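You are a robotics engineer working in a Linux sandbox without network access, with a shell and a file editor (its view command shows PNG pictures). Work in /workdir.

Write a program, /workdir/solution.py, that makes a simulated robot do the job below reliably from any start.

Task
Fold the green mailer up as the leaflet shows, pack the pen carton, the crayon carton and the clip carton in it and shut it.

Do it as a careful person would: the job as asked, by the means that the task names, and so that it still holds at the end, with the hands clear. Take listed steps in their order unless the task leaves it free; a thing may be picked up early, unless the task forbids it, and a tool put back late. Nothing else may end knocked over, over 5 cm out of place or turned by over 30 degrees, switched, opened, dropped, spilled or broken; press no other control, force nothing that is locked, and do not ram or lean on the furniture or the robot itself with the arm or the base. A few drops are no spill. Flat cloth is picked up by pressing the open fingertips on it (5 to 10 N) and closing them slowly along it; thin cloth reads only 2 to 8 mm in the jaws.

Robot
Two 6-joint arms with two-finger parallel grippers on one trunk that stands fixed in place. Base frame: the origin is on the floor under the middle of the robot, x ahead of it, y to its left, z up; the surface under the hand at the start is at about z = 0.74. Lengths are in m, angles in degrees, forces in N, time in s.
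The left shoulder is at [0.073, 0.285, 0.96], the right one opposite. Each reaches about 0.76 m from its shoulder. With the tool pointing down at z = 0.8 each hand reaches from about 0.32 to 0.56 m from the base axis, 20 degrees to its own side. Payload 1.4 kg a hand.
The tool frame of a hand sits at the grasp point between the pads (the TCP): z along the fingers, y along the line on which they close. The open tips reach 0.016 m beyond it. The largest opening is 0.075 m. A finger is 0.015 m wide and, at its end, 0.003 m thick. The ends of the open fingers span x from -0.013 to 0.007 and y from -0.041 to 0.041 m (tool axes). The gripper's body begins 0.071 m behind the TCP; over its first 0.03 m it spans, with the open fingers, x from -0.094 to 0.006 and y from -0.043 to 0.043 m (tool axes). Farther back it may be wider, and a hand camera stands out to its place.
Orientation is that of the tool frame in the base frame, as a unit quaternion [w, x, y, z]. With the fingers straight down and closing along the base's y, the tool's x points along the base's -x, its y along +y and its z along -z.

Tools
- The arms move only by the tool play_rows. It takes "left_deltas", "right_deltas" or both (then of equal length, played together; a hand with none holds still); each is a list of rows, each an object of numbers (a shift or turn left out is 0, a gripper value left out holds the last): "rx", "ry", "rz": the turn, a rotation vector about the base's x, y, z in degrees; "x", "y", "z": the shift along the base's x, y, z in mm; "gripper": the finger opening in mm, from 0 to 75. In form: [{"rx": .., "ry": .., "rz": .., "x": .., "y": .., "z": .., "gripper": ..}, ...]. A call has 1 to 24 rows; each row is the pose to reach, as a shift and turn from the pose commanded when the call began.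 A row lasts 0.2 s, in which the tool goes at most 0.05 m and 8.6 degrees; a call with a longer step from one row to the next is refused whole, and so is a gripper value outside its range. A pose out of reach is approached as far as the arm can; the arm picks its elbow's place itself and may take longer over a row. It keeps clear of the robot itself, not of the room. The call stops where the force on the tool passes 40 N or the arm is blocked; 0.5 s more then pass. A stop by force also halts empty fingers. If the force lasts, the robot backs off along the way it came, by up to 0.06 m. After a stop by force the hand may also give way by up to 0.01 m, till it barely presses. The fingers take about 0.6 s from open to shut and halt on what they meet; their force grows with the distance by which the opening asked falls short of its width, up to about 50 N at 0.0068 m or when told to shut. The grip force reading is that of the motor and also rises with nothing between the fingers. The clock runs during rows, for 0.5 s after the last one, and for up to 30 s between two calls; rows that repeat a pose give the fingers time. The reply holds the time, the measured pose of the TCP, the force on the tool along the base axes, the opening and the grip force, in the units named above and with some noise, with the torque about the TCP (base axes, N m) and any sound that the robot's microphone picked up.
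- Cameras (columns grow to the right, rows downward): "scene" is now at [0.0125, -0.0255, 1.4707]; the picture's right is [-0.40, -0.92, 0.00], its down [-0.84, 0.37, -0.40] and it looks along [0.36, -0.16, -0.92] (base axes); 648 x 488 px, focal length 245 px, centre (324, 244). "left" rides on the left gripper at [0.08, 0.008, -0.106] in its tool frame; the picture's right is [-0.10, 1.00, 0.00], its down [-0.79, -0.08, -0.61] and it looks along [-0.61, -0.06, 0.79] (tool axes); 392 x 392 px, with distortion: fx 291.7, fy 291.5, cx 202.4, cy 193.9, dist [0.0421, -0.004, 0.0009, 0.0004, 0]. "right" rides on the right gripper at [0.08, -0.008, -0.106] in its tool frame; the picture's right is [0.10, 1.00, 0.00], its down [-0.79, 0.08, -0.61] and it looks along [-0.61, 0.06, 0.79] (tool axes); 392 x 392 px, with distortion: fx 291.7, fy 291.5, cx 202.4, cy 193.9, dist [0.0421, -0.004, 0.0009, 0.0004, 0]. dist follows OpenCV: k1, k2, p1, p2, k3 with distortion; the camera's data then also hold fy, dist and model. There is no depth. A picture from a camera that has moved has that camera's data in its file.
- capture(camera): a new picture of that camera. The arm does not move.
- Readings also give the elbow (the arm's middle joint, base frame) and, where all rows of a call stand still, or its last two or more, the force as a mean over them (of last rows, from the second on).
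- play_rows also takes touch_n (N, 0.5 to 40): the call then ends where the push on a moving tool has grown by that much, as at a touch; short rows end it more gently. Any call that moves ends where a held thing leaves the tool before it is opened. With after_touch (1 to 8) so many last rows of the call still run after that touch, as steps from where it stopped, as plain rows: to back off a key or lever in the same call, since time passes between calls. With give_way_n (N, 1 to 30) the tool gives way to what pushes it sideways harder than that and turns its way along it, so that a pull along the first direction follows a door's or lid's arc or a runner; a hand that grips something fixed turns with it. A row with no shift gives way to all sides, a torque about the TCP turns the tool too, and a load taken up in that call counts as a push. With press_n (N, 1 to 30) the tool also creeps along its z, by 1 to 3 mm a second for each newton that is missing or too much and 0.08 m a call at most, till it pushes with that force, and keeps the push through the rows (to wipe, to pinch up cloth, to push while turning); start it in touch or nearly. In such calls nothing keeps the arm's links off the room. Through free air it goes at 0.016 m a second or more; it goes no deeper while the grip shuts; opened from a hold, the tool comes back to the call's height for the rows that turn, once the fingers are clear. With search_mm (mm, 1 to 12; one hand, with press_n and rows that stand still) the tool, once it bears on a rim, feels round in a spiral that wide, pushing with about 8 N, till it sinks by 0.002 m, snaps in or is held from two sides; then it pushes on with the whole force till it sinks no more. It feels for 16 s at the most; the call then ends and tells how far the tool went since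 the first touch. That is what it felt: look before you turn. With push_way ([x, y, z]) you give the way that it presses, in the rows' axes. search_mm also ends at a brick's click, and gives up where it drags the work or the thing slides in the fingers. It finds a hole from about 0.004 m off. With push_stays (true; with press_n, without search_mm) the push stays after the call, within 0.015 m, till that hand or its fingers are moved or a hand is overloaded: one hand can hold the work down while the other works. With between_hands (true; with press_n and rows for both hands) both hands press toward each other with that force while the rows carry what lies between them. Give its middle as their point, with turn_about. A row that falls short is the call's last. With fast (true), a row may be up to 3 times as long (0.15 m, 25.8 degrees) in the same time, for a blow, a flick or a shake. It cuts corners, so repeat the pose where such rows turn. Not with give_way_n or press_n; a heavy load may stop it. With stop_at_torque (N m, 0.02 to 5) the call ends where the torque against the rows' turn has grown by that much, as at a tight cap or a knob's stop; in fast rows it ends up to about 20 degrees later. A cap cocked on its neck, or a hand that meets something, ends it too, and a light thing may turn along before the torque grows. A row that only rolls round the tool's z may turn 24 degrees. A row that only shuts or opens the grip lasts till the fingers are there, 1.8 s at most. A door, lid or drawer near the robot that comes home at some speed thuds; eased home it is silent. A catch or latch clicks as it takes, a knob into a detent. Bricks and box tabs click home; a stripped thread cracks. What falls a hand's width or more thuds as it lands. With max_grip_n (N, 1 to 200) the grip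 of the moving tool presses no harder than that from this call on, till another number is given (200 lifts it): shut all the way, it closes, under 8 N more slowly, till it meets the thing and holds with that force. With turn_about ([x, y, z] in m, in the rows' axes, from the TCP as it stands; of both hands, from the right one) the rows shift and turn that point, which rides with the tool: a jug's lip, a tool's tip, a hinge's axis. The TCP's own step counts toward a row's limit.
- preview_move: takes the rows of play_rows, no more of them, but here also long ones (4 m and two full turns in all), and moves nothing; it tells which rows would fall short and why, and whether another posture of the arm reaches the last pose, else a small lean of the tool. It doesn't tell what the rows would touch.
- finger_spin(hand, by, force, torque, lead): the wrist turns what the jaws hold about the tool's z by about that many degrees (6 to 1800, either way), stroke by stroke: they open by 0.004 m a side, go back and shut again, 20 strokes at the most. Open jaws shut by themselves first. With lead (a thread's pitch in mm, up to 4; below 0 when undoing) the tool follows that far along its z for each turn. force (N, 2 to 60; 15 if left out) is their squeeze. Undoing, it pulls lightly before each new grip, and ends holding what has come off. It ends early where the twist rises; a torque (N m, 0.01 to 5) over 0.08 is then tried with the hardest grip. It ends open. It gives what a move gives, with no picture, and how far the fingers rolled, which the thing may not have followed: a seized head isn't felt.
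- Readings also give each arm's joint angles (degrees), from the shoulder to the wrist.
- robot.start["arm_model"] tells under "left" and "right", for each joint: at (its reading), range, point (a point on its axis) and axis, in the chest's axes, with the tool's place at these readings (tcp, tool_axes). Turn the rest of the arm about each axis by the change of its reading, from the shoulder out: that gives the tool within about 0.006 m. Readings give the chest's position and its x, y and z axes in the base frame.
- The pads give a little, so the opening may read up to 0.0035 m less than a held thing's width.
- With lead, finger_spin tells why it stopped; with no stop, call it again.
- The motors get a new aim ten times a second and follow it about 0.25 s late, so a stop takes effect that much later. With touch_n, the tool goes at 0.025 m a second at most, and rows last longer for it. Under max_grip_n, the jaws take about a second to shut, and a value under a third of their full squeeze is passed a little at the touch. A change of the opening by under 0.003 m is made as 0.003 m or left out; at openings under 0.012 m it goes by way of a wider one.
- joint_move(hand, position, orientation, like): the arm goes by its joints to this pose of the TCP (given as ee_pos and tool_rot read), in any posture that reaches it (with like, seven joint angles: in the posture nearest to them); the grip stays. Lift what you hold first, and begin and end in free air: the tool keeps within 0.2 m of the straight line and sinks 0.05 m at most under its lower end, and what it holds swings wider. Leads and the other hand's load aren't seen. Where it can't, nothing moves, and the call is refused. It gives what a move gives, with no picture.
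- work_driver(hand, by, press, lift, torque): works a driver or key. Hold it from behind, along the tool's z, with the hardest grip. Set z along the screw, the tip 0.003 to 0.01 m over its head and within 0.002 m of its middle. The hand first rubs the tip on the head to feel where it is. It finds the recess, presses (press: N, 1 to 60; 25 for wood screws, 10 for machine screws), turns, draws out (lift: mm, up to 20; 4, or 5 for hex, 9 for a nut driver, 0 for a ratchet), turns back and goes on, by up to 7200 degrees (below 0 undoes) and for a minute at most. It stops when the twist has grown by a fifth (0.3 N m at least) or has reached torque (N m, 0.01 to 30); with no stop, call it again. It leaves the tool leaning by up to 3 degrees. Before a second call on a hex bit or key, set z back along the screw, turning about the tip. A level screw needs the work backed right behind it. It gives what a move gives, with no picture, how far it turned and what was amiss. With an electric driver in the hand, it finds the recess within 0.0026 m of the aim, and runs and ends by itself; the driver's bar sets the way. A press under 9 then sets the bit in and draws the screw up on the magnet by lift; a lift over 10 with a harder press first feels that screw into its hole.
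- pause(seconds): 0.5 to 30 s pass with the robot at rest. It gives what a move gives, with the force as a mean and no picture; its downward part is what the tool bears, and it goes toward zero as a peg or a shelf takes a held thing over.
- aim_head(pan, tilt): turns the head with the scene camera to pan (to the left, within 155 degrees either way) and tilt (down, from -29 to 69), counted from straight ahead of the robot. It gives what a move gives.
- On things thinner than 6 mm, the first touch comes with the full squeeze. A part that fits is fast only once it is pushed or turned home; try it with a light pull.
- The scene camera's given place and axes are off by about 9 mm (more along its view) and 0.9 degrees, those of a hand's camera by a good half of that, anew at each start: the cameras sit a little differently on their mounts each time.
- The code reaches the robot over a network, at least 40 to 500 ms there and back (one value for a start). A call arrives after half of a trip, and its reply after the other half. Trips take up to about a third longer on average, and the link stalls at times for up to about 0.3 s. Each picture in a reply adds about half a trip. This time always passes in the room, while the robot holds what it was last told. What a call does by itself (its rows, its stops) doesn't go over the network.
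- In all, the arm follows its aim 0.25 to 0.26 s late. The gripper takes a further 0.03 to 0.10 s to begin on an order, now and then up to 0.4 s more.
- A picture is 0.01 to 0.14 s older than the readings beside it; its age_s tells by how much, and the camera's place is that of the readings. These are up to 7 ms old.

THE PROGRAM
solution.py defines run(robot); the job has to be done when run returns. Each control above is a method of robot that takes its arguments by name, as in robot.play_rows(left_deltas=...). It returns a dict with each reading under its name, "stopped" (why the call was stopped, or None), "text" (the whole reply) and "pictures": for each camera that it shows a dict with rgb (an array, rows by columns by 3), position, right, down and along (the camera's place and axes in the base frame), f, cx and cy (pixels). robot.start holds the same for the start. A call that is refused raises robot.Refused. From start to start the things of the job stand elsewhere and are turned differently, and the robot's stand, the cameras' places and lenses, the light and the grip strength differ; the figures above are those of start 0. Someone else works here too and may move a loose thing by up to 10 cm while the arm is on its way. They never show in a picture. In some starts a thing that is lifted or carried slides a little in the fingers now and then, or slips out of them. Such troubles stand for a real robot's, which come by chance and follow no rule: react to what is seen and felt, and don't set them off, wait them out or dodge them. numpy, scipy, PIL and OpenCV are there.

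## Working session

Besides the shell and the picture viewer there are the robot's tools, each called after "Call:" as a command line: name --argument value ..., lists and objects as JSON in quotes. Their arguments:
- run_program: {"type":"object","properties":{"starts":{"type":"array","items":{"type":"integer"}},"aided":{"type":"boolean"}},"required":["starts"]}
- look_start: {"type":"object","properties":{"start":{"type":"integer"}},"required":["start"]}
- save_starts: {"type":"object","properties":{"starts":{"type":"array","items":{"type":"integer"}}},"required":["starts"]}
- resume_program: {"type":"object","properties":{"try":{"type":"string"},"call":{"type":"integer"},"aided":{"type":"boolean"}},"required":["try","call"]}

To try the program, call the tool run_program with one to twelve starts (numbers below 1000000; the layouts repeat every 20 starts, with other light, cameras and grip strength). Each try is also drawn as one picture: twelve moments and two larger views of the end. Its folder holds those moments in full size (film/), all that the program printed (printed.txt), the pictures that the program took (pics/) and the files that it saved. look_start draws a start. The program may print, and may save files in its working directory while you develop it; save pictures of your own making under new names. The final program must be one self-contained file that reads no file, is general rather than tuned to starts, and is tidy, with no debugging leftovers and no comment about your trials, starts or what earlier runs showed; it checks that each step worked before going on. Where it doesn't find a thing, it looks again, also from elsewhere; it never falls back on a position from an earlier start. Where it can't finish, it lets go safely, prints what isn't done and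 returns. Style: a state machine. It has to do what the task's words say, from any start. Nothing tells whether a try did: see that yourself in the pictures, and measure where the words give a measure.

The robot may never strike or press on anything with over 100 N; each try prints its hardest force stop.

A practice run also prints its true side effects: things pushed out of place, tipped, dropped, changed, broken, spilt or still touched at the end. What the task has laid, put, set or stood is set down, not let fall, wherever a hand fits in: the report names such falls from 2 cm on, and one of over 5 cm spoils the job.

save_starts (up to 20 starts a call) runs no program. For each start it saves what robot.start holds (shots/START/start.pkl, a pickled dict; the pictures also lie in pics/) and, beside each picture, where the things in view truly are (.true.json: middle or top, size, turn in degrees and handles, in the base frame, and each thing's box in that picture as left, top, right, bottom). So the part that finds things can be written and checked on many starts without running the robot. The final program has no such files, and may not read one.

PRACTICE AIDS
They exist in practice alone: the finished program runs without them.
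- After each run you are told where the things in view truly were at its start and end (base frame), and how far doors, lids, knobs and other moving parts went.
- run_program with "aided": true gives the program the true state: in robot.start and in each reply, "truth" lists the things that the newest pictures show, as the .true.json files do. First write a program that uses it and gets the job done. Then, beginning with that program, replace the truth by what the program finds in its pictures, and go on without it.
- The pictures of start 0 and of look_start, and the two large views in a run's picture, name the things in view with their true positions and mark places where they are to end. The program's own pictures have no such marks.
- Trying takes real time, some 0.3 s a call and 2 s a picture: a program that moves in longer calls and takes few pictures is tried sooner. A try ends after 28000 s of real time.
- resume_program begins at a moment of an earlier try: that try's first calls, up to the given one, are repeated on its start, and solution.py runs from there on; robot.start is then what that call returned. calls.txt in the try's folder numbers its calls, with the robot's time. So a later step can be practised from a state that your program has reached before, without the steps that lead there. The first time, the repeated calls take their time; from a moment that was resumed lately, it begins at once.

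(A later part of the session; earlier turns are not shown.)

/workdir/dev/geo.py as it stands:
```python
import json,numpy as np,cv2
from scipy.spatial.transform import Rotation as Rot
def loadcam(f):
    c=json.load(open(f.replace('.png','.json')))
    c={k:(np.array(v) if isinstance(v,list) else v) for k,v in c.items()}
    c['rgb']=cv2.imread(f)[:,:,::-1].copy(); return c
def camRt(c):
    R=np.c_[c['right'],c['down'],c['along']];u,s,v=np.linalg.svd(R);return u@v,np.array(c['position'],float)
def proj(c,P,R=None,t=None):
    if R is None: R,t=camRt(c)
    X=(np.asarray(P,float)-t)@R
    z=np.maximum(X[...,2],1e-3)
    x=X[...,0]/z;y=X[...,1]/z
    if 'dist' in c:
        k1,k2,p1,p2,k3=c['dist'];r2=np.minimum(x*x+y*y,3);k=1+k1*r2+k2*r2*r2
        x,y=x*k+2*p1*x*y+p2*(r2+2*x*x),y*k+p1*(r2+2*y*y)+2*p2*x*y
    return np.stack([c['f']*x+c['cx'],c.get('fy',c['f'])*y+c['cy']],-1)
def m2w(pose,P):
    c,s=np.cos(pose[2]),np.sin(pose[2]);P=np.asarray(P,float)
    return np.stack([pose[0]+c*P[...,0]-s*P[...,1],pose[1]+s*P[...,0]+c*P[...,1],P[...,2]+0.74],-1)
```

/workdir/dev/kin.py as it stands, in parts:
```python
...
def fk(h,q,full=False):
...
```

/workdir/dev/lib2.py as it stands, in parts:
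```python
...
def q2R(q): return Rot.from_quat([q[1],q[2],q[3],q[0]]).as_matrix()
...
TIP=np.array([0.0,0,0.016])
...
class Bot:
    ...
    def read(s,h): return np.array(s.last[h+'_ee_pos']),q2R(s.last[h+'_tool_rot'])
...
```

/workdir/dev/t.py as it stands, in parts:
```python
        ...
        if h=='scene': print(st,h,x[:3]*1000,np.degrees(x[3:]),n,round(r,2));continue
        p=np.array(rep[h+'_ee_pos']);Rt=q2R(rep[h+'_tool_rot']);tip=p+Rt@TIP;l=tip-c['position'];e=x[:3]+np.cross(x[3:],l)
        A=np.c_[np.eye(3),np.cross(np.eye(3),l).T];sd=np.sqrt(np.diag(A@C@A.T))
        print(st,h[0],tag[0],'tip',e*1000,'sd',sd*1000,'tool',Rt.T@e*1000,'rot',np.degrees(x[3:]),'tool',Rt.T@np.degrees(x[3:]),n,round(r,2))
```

```bash
cd /workdir; python3 - <<'E'
s=open('dev/t.py').read()
s=s.replace("        p=np.array(rep[h+'_ee_pos'])","        rep=[l[2] for l in pickle.load(open(f'runs/019_start{st}/track.pkl','rb')) if l[0]==tag][0]\n        p=np.array(rep[h+'_ee_pos'])")
s=s.replace(",'tool',Rt.T@e*1000","").replace(",'tool',Rt.T@np.degrees(x[3:])","")
open('dev/t.py','w').write(s)
import pickle
L=pickle.load(open('runs/019_start8/log.pkl','rb'));print(L[0][4].keys(),L[0][2].keys())
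E
cp dev/t.py dev/calib0.py; python3 dev/t.py 8 13 3 27
```

```text
dict_keys(['stopped', 'text', 'taken', 'truth', 'pictures']) dict_keys(['position', 'right', 'down', 'along', 'f', 'cx', 'cy', 'fy', 'dist', 'model', 'age_s', 'rgb'])
8 scene [ -1.1  -0.3 -12.3] [-0.4 -0.4 -0. ] 462 0.48
8 l 0 tip [ 6.4  4.4 -9.6] sd [0.7 0.7 1.4] rot [ 3.2  3.5 -2.9] 215 0.48
8 l 1 tip [ 7.2  8.6 -9.4] sd [0.5 0.5 1. ] rot [ 3.7  3.3 -3.2] 137 0.49
8 l 2 tip [  4.9   1.1 -12.1] sd [0.4 0.6 1. ] rot [ 2.7  3.4 -3.2] 75 0.21
8 l 4 tip [ 10.1   8.6 -15.8] sd [1.1 0.5 1.7] rot [ 4.8  4.3 -2.3] 85 0.21
8 l 5 tip [  9.2   5.6 -13.6] sd [0.6 0.4 0.5] rot [ 5.1  1.6 -2.4] 112 0.2
8 l 6 tip [  8.4  -6.1 -14.8] sd [1.7 0.7 2.6] rot [ 3.8  2.3 -1.2] 198 0.47
8 l 7 tip [10.2  6.7 -8.5] sd [0.4 0.6 0.9] rot [ 5.   1.5 -2.9] 123 0.15
8 r 0 tip [-1.3  5.4  3.2] sd [0.8 0.7 1.7] rot [-2.2 -0.8 -0.1] 210 0.05
8 r 1 tip [-0.3  4.2  3.5] sd [0.4 0.5 1.2] rot [-2.  -1.  -0.4] 163 0.46
8 r 2 tip [0.1 4.7 1.2] sd [0.4 0.6 0.8] rot [-0.3  0.3  0.4] 105 0.49
8 r 3 tip [-0.3  0.8  7. ] sd [1.  1.7 3.9] rot [0.3 0.6 0.3] 49 0.31
8 r 4 tip [-1.   4.6  3.2] sd [1.2 0.4 1.7] rot [-1.5 -0.5 -1.1] 115 0.05
8 r 5 tip [-5.2 -1.5  1.7] sd [0.5 0.4 0.4] rot [-1.6 -1.6 -0.9] 154 0.31
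8 r 6 tip [-2.5  5.3  0.8] sd [2.5 0.7 2.6] rot [-2.1 -0.5  0.4] 205 0.43
8 r 7 tip [-2.4 -4.6  6. ] sd [0.4 0.5 0.9] rot [-2.4 -1.7 -0.4] 131 0.49
13 scene [-12.3  -0.   10.9] [-0.6 -1.   0.9] 456 0.48
13 l 0 tip [-2.8 -2.   4.5] sd [0.7 0.7 1.5] rot [ 0.5  2.1 -0.3] 239 0.49
13 l 1 tip [-2.   1.5  4.8] sd [0.5 0.5 1.3] rot [ 1.1  2.  -0.1] 147 0.45
13 l 2 tip [-1.8 -3.4  3. ] sd [0.5 0.7 0.9] rot [-0.6  2.6 -0.5] 104 0.46
13 l 3 tip [2.4 3.1 7.1] sd [0.8 1.5 2.4] rot [-1.1  2.2 -0.4] 52 0.43
13 l 4 tip [-3.8  2.1 -1.8] sd [1.4 0.5 1.8] rot [ 1.1  3.  -0. ] 104 0.42
13 l 5 tip [-4.   8.9 -1.2] sd [0.5 0.4 0.4] rot [ 1.6  1.9 -0. ] 145 0.08
13 l 6 tip [-1.2 -0.3  2.7] sd [2.4 0.7 2.6] rot [ 0.6  2.2 -0.5] 209 0.42
13 l 7 tip [ 0.1 11.5  5.1] sd [0.5 0.6 0.9] rot [ 2.1  2.1 -0.4] 131 0.43
13 r 0 tip [14.5  2.  -8.7] sd [1.  0.9 1.7] rot [-1.3  2.5 -0.7] 183 0.49
13 r 1 tip [13.  -4.1 -7.4] sd [0.8 1.3 1.3] rot [-0.3  2.3 -0.7] 107 0.46
13 r 4 tip [18.3 -2.5 -8.7] sd [1.2 0.8 2.1] rot [-1.1  2.5 -1. ] 91 0.49
13 r 5 tip [ 5.   9.7 -8.1] sd [0.8 0.4 0.7] rot [-2.3  1.6 -1.3] 93 0.2
13 r 6 tip [14.2  8.6 -7.2] sd [1.6 0.6 2.7] rot [-1.2  3.  -0.7] 196 0.47
13 r 7 tip [ 4.1  8.1 -3.7] sd [0.4 0.5 0.9] rot [-3.   1.7 -0.9] 123 0.48
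3 scene [-3.7 -1.9 -3.3] [-0.2 -0.5 -0.5] 386 0.02
3 l 0 tip [2.  1.4 1.2] sd [0.7 0.7 1.4] rot [ 1.6  0.5 -0. ] 230 0.49
3 l 1 tip [3.4 3.5 0.2] sd [0.4 0.6 1.3] rot [ 1.6 -0.1  0.1] 142 0.47
3 l 2 tip [ 3.4  0.5 -0.6] sd [0.4 0.7 0.8] rot [ 0.5  1.  -0.1] 90 0.46
3 l 3 tip [0.4 3.9 0.4] sd [1.  1.4 4.1] rot [-0.1  0.9  0.2] 43 0.1
3 l 4 tip [ 2.8  2.7 -0.2] sd [1.1 0.5 1.6] rot [1.2 1.  0.8] 112 0.09
3 l 5 tip [0.9 2.3 0.2] sd [0.5 0.4 0.4] rot [ 1.7 -0.2  0.6] 138 0.44
3 l 6 tip [ 1.2 -0.4 -1.2] sd [2.3 0.8 2.6] rot [1.7 0.7 0.2] 211 0.47
3 l 7 tip [3.4 4.4 3.8] sd [0.4 0.6 0.9] rot [ 2.4 -0.   0.2] 135 0.5
3 r 0 tip [-3.6  5.2  7.8] sd [0.6 0.6 1.5] rot [-0.1 -4.   2.7] 244 0.47
3 r 1 tip [-2.5  5.4  6.5] sd [0.3 0.7 1.5] rot [ 0.2 -4.2  2.6] 157 0.5
3 r 2 tip [-1.9  4.2  6. ] sd [0.4 0.6 0.8] rot [ 0.9 -3.   2.8] 98 0.37
3 r 4 tip [-5.   4.9  9.2] sd [1.2 0.4 1.5] rot [-0.9 -3.2  2.1] 122 0.01
3 r 5 tip [-0.8  0.9 10.3] sd [0.5 0.6 1. ] rot [ 0.3 -3.6  2.7] 155 0.38
3 r 6 tip [-6.9  0.9  6.3] sd [1.9 0.7 1.7] rot [-0.7 -5.6  1.5] 216 0.46
3 r 7 tip [ 1.8 -0.4 11.2] sd [0.4 0.6 0.9] rot [ 0.4 -3.6  2.8] 147 0.49
27 scene [ 4.5  1.  -2.8] [-0.4 -0.   0.5] 441 0.02
27 l 0 tip [-2.5 -3.1  6.5] sd [0.6 0.7 1.6] rot [ 0.1 -3.6 -3.2] 258 0.48
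27 l 1 tip [-1.6 -2.5  2.9] sd [0.3 0.6 1.2] rot [-0.3 -3.9 -3. ] 179 0.48
27 l 2 tip [-1.1 -1.3  5.4] sd [0.4 0.5 0.7] rot [-1.1 -2.5 -3.2] 102 0.48
27 l 4 tip [-4.4 -1.6  8. ] sd [1.3 0.4 1.6] rot [ 0.9 -2.4 -2.8] 123 0.05
27 l 5 tip [ 1.9  1.8 10. ] sd [0.4 0.5 0.9] rot [ 0.3 -3.2 -3.1] 143 0.14
27 l 6 tip [-5.4  1.   5.3] sd [1.9 0.7 1.7] rot [ 0.8 -5.  -2.3] 215 0.47
27 l 7 tip [ 4.3  2.  10.9] sd [0.4 0.5 0.9] rot [ 0.2 -3.3 -3.1] 138 0.1
27 r 0 tip [ 3.2 -2.6  3.8] sd [0.6 0.7 1.7] rot [ 0.2 -1.5  2.5] 230 0.47
27 r 1 tip [ 2.7 -4.7  4.3] sd [0.6 0.6 1.6] rot [ 0.  -1.7  2.4] 124 0.47
27 r 2 tip [ 3.5 -2.8  0.5] sd [0.6 0.8 1.3] rot [ 0.1 -2.1  2.5] 71 0.42
27 r 4 tip [ 1.4 -6.2  4.2] sd [1.2 0.5 1.6] rot [-0.9 -0.7  2.4] 109 0.02
27 r 5 tip [6.6 2.1 6.5] sd [0.6 0.4 0.5] rot [-0.2 -1.5  2.2] 133 0.35
27 r 6 tip [ 2.1 -3.4  0. ] sd [2.  0.6 1.8] rot [-0.4 -3.   1.8] 212 0.49
27 r 7 tip [10.2  1.9  9.1] sd [0.4 0.6 1.1] rot [-0.3 -1.3  2.5] 135 0.48
```

```bash
cd /workdir; python3 - <<'E'
s=open('dev/calib0.py').read()
s=s[:s.index('for st in map')]+'''
D={}
for st in(8,13,3,27):
    L=pickle.load(open(f'runs/019_start{st}/log.pkl','rb'));TR={l[0]:l for l in pickle.load(open(f'runs/019_start{st}/track.pkl','rb'))}
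    for tag,h,c,_,rep,cmd in L:
        if h=='scene': continue
        o=fit(c,TP[st%20])
        if o is None or o[1]<60: continue
        x,n,r,C=o;R,t=camRt(c);rep=TR[tag][2]
        D.setdefault((st,h),[]).append(dict(tag=tag,q=np.radians(np.delete(rep[h+'_joint angles'],2)),qc=TR[tag][1][h],p=np.array(rep[h+'_ee_pos']),Rt=q2R(rep[h+'_tool_rot']),R=R,t=t,x=x,C=C))
pickle.dump(D,open('dev/calib0.pkl','wb'))
'''
exec(s)
E
cat > dev/t.py <<'E'
import pickle,numpy as np
exec(open('dev/kin.py').read()+open('dev/lib2.py').read())
D=pickle.load(open('dev/calib0.pkl','rb'))
def grav(h,q):
    p,R,P,A=fk(h,q,True);cam=p+R@[.08,0,-.106]
    ms=[(1,(P[1]+P[2])/2,1.3),(2,(P[2]+P[3])/2,0.9),(3,P[4],0.45),(4,P[5],0.4),(5,p+R@[-.044,0,-.09],0.55),(5,cam,0.08)]
    return np.array([sum(np.cross(c-P[j],[0,0,-9.8*m])@A[j] for k,c,m in ms if k>=j) for j in range(6)])
for name in('off','off+flex','off+play','off+dir','all'):
  print(name)
  for (st,h),L in D.items():
    rows=[];ys=[];raw=[]
    for d in L:
        p,R,P,A=fk(h,d['q'],True);J=np.vstack([np.cross(A,d['t']-P).T,A.T]);g=grav(h,d['q'])
        cols=[J*.03,np.kron(np.eye(2),d['Rt'])*np.array([.004]*3+[.007]*3)]
        if name in('off+flex','all'): cols.append(J*g*np.array([.002,.002,.002,.015,.015,.015]))
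        if name in('off+play','all'): cols.append(J*np.tanh(g/.05)*.015)
        if name in('off+dir','all'): cols.append(J*np.tanh((d['qc']-d['q'])/.003)*.01)
        Aa=np.hstack(cols);Lc=np.linalg.cholesky(np.linalg.inv(d['C']+np.diag([.0005**2]*3+[.003**2]*3))).T
        rows.append(Lc@Aa);ys.append(Lc@d['x']);raw.append((Aa,d))
    Aa=np.vstack(rows);y=np.concatenate(ys);x=np.linalg.solve(Aa.T@Aa+np.eye(Aa.shape[1]),Aa.T@y)
    E=[]
    for A_,d in raw:
        e=d['x']-A_@x;l=d['p']+d['Rt']@TIP-d['t'];E.append(np.r_[(e[:3]+np.cross(e[3:],l))*1000,np.degrees(e[3:])])
    extra=x[12:18]*(np.array([.002,.002,.002,.015,.015,.015]) if name=='off+flex' else .015 if name=='off+play' else .01)*57.3 if name not in('off','all') else ''
    print(st,h[0],len(L),'chi',round(np.std(y-Aa@x),2),'res',np.std(E,0),'dq',np.degrees(x[:6]*.03),'mount',x[6:9]*4,extra)
print(grav('right',L[0]['q']),grav('right',L[-3]['q']))
E
python3 dev/t.py
```

```text
off
8 l 14 chi 2.88 res [3.1 3.  3.1 0.5 0.4 0.3] dq [-0.8  3.7 -5.6  6.3  1.7 -3.7] mount [-3.  -3.5  8.7] 
8 r 14 chi 1.5 res [0.7 1.5 2.  0.7 0.5 0.3] dq [ 0.9 -0.7  0.6 -0.7  1.9  1. ] mount [ 0.6  4.8 -1.6] 
13 l 15 chi 1.73 res [1.7 2.1 2.2 0.4 0.4 0.3] dq [-0.5  2.1 -2.7  3.   0.3 -0.7] mount [ 3.2 -4.4 -4.5] 
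13 r 12 chi 1.7 res [2.  2.1 1.7 0.4 0.3 0.2] dq [-0.1  1.8 -2.6  2.9  1.5  0.6] mount [-12.6   0.2   9.8] 
3 l 14 chi 1.16 res [1.2 1.3 1.3 0.4 0.4 0.2] dq [ 0.2  0.7 -1.1  1.1  1.7  0.2] mount [-1.4 -1.1 -1.2] 
3 r 15 chi 2.02 res [1.1 1.6 1.9 0.6 0.5 0.3] dq [ 1.1 -1.8  1.7 -2.4  0.7 -1.8] mount [ 5.   1.7 -5.1] 
27 l 15 chi 1.72 res [0.8 1.8 1.9 0.5 0.4 0.3] dq [ 0.9 -1.   1.  -2.1  1.  -2.5] mount [ 4.5  0.1 -7.2] 
27 r 14 chi 1.45 res [1.6 1.7 2.1 0.3 0.4 0.3] dq [ 0.3 -0.3 -0.4  0.1 -0.3 -2.4] mount [-1.1 -4.9 -2.9] 
off+flex
8 l 14 chi 2.37 res [2.3 3.  2.8 0.5 0.5 0.3] dq [-0.9  6.5 -5.5  6.6  1.3 -4. ] mount [-1.1 -3.4  8.1] [ 0.  -0.3 -0.2  1.2 -0.9 -0.5]
8 r 14 chi 1.32 res [0.6 1.3 1.9 0.7 0.5 0.3] dq [ 0.9 -2.3  0.8 -0.6  2.1  1.1] mount [0.2 4.8 0.7] [ 0.   0.1 -0.   0.5  0.3 -0.1]
13 l 15 chi 1.6 res [1.5 2.  2.2 0.4 0.4 0.3] dq [-0.5  3.  -2.4  3.2  0.1 -0.7] mount [ 4.  -4.1 -4.2] [ 0.  -0.1 -0.2  0.9 -0.3 -0.4]
13 r 12 chi 1.51 res [1.6 2.  2.  0.5 0.4 0.2] dq [-0.   3.2 -2.4  3.1  1.4  0.6] mount [-11.5  -0.1   9. ] [ 0.  -0.1 -0.2  0.5 -1.3 -0.1]
3 l 14 chi 1.12 res [1.  1.2 1.3 0.4 0.3 0.2] dq [ 0.2  0.5 -1.   1.2  1.6  0.2] mount [-1.3 -1.  -0.2] [ 0.  -0.  -0.   0.6  0.2  0. ]
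3 r 15 chi 1.51 res [0.9 1.5 1.5 0.5 0.4 0.3] dq [ 1.  -4.7  1.6 -2.7  1.1 -1.8] mount [ 3.3  1.7 -2.9] [ 0.   0.2  0.2 -0.1  0.9  0. ]
27 l 15 chi 1.47 res [0.8 1.7 1.7 0.4 0.3 0.3] dq [ 0.9 -3.   1.4 -2.3  1.2 -2.4] mount [ 3.3  0.1 -5.4] [0.  0.2 0.  0.2 0.7 0. ]
27 r 14 chi 1.28 res [1.6 1.5 1.9 0.2 0.3 0.3] dq [ 0.3 -1.7 -0.   0.3 -0.1 -2.3] mount [-1.5 -5.2 -0.7] [ 0.   0.1 -0.   0.6  0.3 -0. ]
off+play
8 l 14 chi 2.75 res [3.  2.8 3.  0.5 0.4 0.3] dq [-1.   2.6 -4.1  5.8  1.1 -4.1] mount [-3.5 -4.1  9.4] [ 0.   0.6 -1.   0.3  0.5 -1.2]
8 r 14 chi 1.46 res [0.7 1.4 2.  0.7 0.6 0.3] dq [ 1.  -0.6  0.4 -0.7  2.9  1.1] mount [ 0.8  4.5 -1.4] [ 0.  -0.2  0.1  0.1 -1.1  0. ]
13 l 15 chi 1.64 res [1.6 1.8 2.2 0.4 0.3 0.2] dq [-0.6  1.4 -2.2  3.2 -0.  -0.8] mount [ 3.3 -4.4 -3.1] [ 0.   0.3 -0.5  0.3  0.2 -0.5]
13 r 12 chi 1.63 res [1.7 1.9 1.8 0.4 0.2 0.2] dq [-0.2  1.1 -2.1  2.8  1.1  0.5] mount [-12.6   0.3  11. ] [ 0.   0.3 -0.5  0.4  0.3 -0.4]
3 l 14 chi 1.13 res [1.1 1.2 1.3 0.4 0.3 0.2] dq [ 0.2  0.4 -0.9  1.2  1.6  0.2] mount [-1.3 -1.  -0.4] [ 0.   0.1 -0.2  0.2  0.1 -0.1]
3 r 15 chi 1.96 res [1.2 1.6 1.8 0.6 0.6 0.3] dq [ 1.2 -1.2  1.3 -2.5  1.8 -1.7] mount [ 5.   1.4 -6.3] [ 0.  -0.3  0.3 -0.2 -1.   0.4]
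27 l 15 chi 1.69 res [1.  1.7 1.9 0.5 0.5 0.3] dq [ 1.  -0.7  0.7 -2.1  1.4 -2.4] mount [ 4.6  0.3 -7.6] [ 0.  -0.2  0.2  0.  -0.4  0.2]
27 r 14 chi 1.39 res [1.4 1.6 2.1 0.3 0.4 0.3] dq [ 0.4 -0.3 -0.3  0.2  0.7 -2.3] mount [-0.8 -5.3 -2.4] [ 0.  -0.1 -0.1  0.1 -1.1  0.1]
off+dir
8 l 14 chi 2.62 res [2.5 2.9 3.  0.5 0.5 0.3] dq [-0.8  3.8 -5.7  6.5  1.9 -3.7] mount [-2.5 -4.1  9.1] [-0.1 -0.   0.2 -0.2  0.1  0.2]
8 r 14 chi 1.28 res [0.7 1.  1.7 0.7 0.6 0.2] dq [ 1.1 -0.6  0.6 -0.8  2.1  1.2] mount [ 1.   4.2 -2.2] [-0.2 -0.  -0.   0.   0.2 -0.1]
13 l 15 chi 1.59 res [1.7 1.8 2.2 0.4 0.4 0.2] dq [-0.4  2.1 -2.7  2.9  0.3 -0.6] mount [ 3.5 -4.1 -4.9] [-0.2 -0.1  0.   0.   0.1  0. ]
13 r 12 chi 1.47 res [1.8 1.7 1.6 0.4 0.3 0.2] dq [-0.   2.  -2.7  2.7  1.7  0.8] mount [-12.2   0.7   8.8] [-0.2 -0.   0.  -0.2  0.1  0.1]
3 l 14 chi 0.96 res [1.1 0.9 1.2 0.4 0.4 0.2] dq [ 0.4  0.8 -1.2  1.   1.9  0.3] mount [-0.8 -0.8 -1.7] [-0.2 -0.1 -0.  -0.   0.1 -0.1]
3 r 15 chi 1.89 res [1.2 1.3 2.  0.5 0.5 0.3] dq [ 1.2 -1.8  1.7 -2.5  0.8 -1.9] mount [ 4.9  0.9 -5.4] [-0.1  0.1 -0.  -0.1  0.2 -0.2]
27 l 15 chi 1.49 res [0.8 1.1 1.8 0.5 0.4 0.2] dq [ 1.1 -0.9  0.9 -2.2  1.2 -2.4] mount [ 5.1  0.7 -7.9] [-0.3 -0.1 -0.1  0.1  0.1 -0.1]
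27 r 14 chi 1.25 res [1.6 1.1 2.2 0.2 0.4 0.3] dq [ 0.5 -0.2 -0.3  0.  -0.1 -2.3] mount [-0.8 -5.6 -3.2] [-0.2 -0.  -0.  -0.   0.1 -0.2]
all
8 l 14 chi 2.12 res [2.  2.4 2.8 0.5 0.5 0.3] dq [-0.9  4.6 -4.4  6.3  0.9 -4.1] mount [-0.8 -3.5  8.5] 
8 r 14 chi 1.05 res [0.6 0.8 1.6 0.7 0.5 0.2] dq [ 1.  -1.7  0.9 -1.   2.6  1.2] mount [ 0.2  4.5 -0.4] 
13 l 15 chi 1.39 res [1.5 1.5 2.1 0.4 0.4 0.2] dq [-0.5  2.1 -2.2  3.3 -0.4 -0.9] mount [ 4.6 -3.9 -3.8] 
13 r 12 chi 1.33 res [1.5 1.6 1.8 0.5 0.5 0.2] dq [ 0.   2.4 -2.1  2.9  1.3  0.7] mount [-11.1  -0.1   8.5] 
3 l 14 chi 0.9 res [1.  0.7 1.2 0.4 0.3 0.1] dq [ 0.3  0.2 -0.9  1.   1.4  0.1] mount [-0.8 -0.8 -0.5] 
3 r 15 chi 1.29 res [0.9 1.1 1.7 0.5 0.4 0.3] dq [ 1.2 -3.6  1.6 -2.9  1.8 -1.8] mount [ 2.9  0.7 -3.4] 
27 l 15 chi 1.24 res [0.7 1.1 1.6 0.4 0.3 0.2] dq [ 1.1 -2.2  1.1 -2.5  1.3 -2.4] mount [ 3.8  0.6 -7. ] 
27 r 14 chi 1.01 res [1.6 1.  2.  0.2 0.3 0.3] dq [ 0.5 -1.3  0.2 -0.1  0.7 -2.3] mount [-1.5 -5.8 -1.6] 
[ 0.   5.8  4.4 -0.1  0.1 -0. ] [ 0.   5.9  3.8  0.1  0.4 -0.1]
```

```bash
cd /workdir; cat > dev/t.py <<'E'
import pickle,numpy as np,cv2
exec(open('dev/kin.py').read()+open('dev/lib2.py').read()+open('dev/geo.py').read())
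rows=[]
for st in(8,13,3,27):
    L=pickle.load(open(f'runs/019_start{st}/log.pkl','rb'));TR={l[0]:l for l in pickle.load(open(f'runs/019_start{st}/track.pkl','rb'))};row=[]
    for hh in('left','right'):
        ims=[l for l in L if l[1]==hh];c=ims[0][2];rep=TR[ims[0][0]][2];p=np.array(rep[hh+'_ee_pos']);R=q2R(rep[hh+'_tool_rot'])
        med=np.median([l[2]['rgb'] for l in ims],0).astype(np.uint8)
        k=4;im=cv2.resize(med[70:190,130:275],None,fx=k,fy=k,interpolation=cv2.INTER_CUBIC)
        for y in(-.0215,.0215):
            for x,col in((.005,(255,0,0)),(-.01,(0,0,255))):
                u=proj(c,p+R@[x,y,.016]);cv2.circle(im,tuple(int(v) for v in (u-[130,70]+.5)*k),3,col,-1)
        row.append(im);print(st,hh,rep[hh+'_gripper_width'],c['f'],c['cx'],c['cy'],R.T@(c['position']-p)*1000)
    rows.append(np.hstack(row))
im=np.vstack([np.hstack(rows[:2]),np.hstack(rows[2:])]);cv2.imwrite('v/a.png',cv2.resize(im[:,:,::-1],None,fx=.7,fy=.7,interpolation=cv2.INTER_AREA))
E
python3 dev/t.py
```

```text
8 left 0.04 291.7 202.4 193.9 [  79.1    7.3 -106.5]
8 right 0.04 291.7 202.4 193.9 [  79.2   -7.4 -105.8]
13 left 0.04 291.7 202.4 193.9 [  78.9    7.6 -106.5]
13 right 0.04 291.7 202.4 193.9 [  79.3   -7.5 -105.8]
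3 left 0.0399 291.7 202.4 193.9 [  79.5    7.4 -106.3]
3 right 0.0399 291.7 202.4 193.9 [  79.2   -8.4 -105.9]
27 left 0.04 291.7 202.4 193.9 [  80.5    7.7 -106.6]
27 right 0.04 291.7 202.4 193.9 [  79.7   -8.4 -105.7]
```

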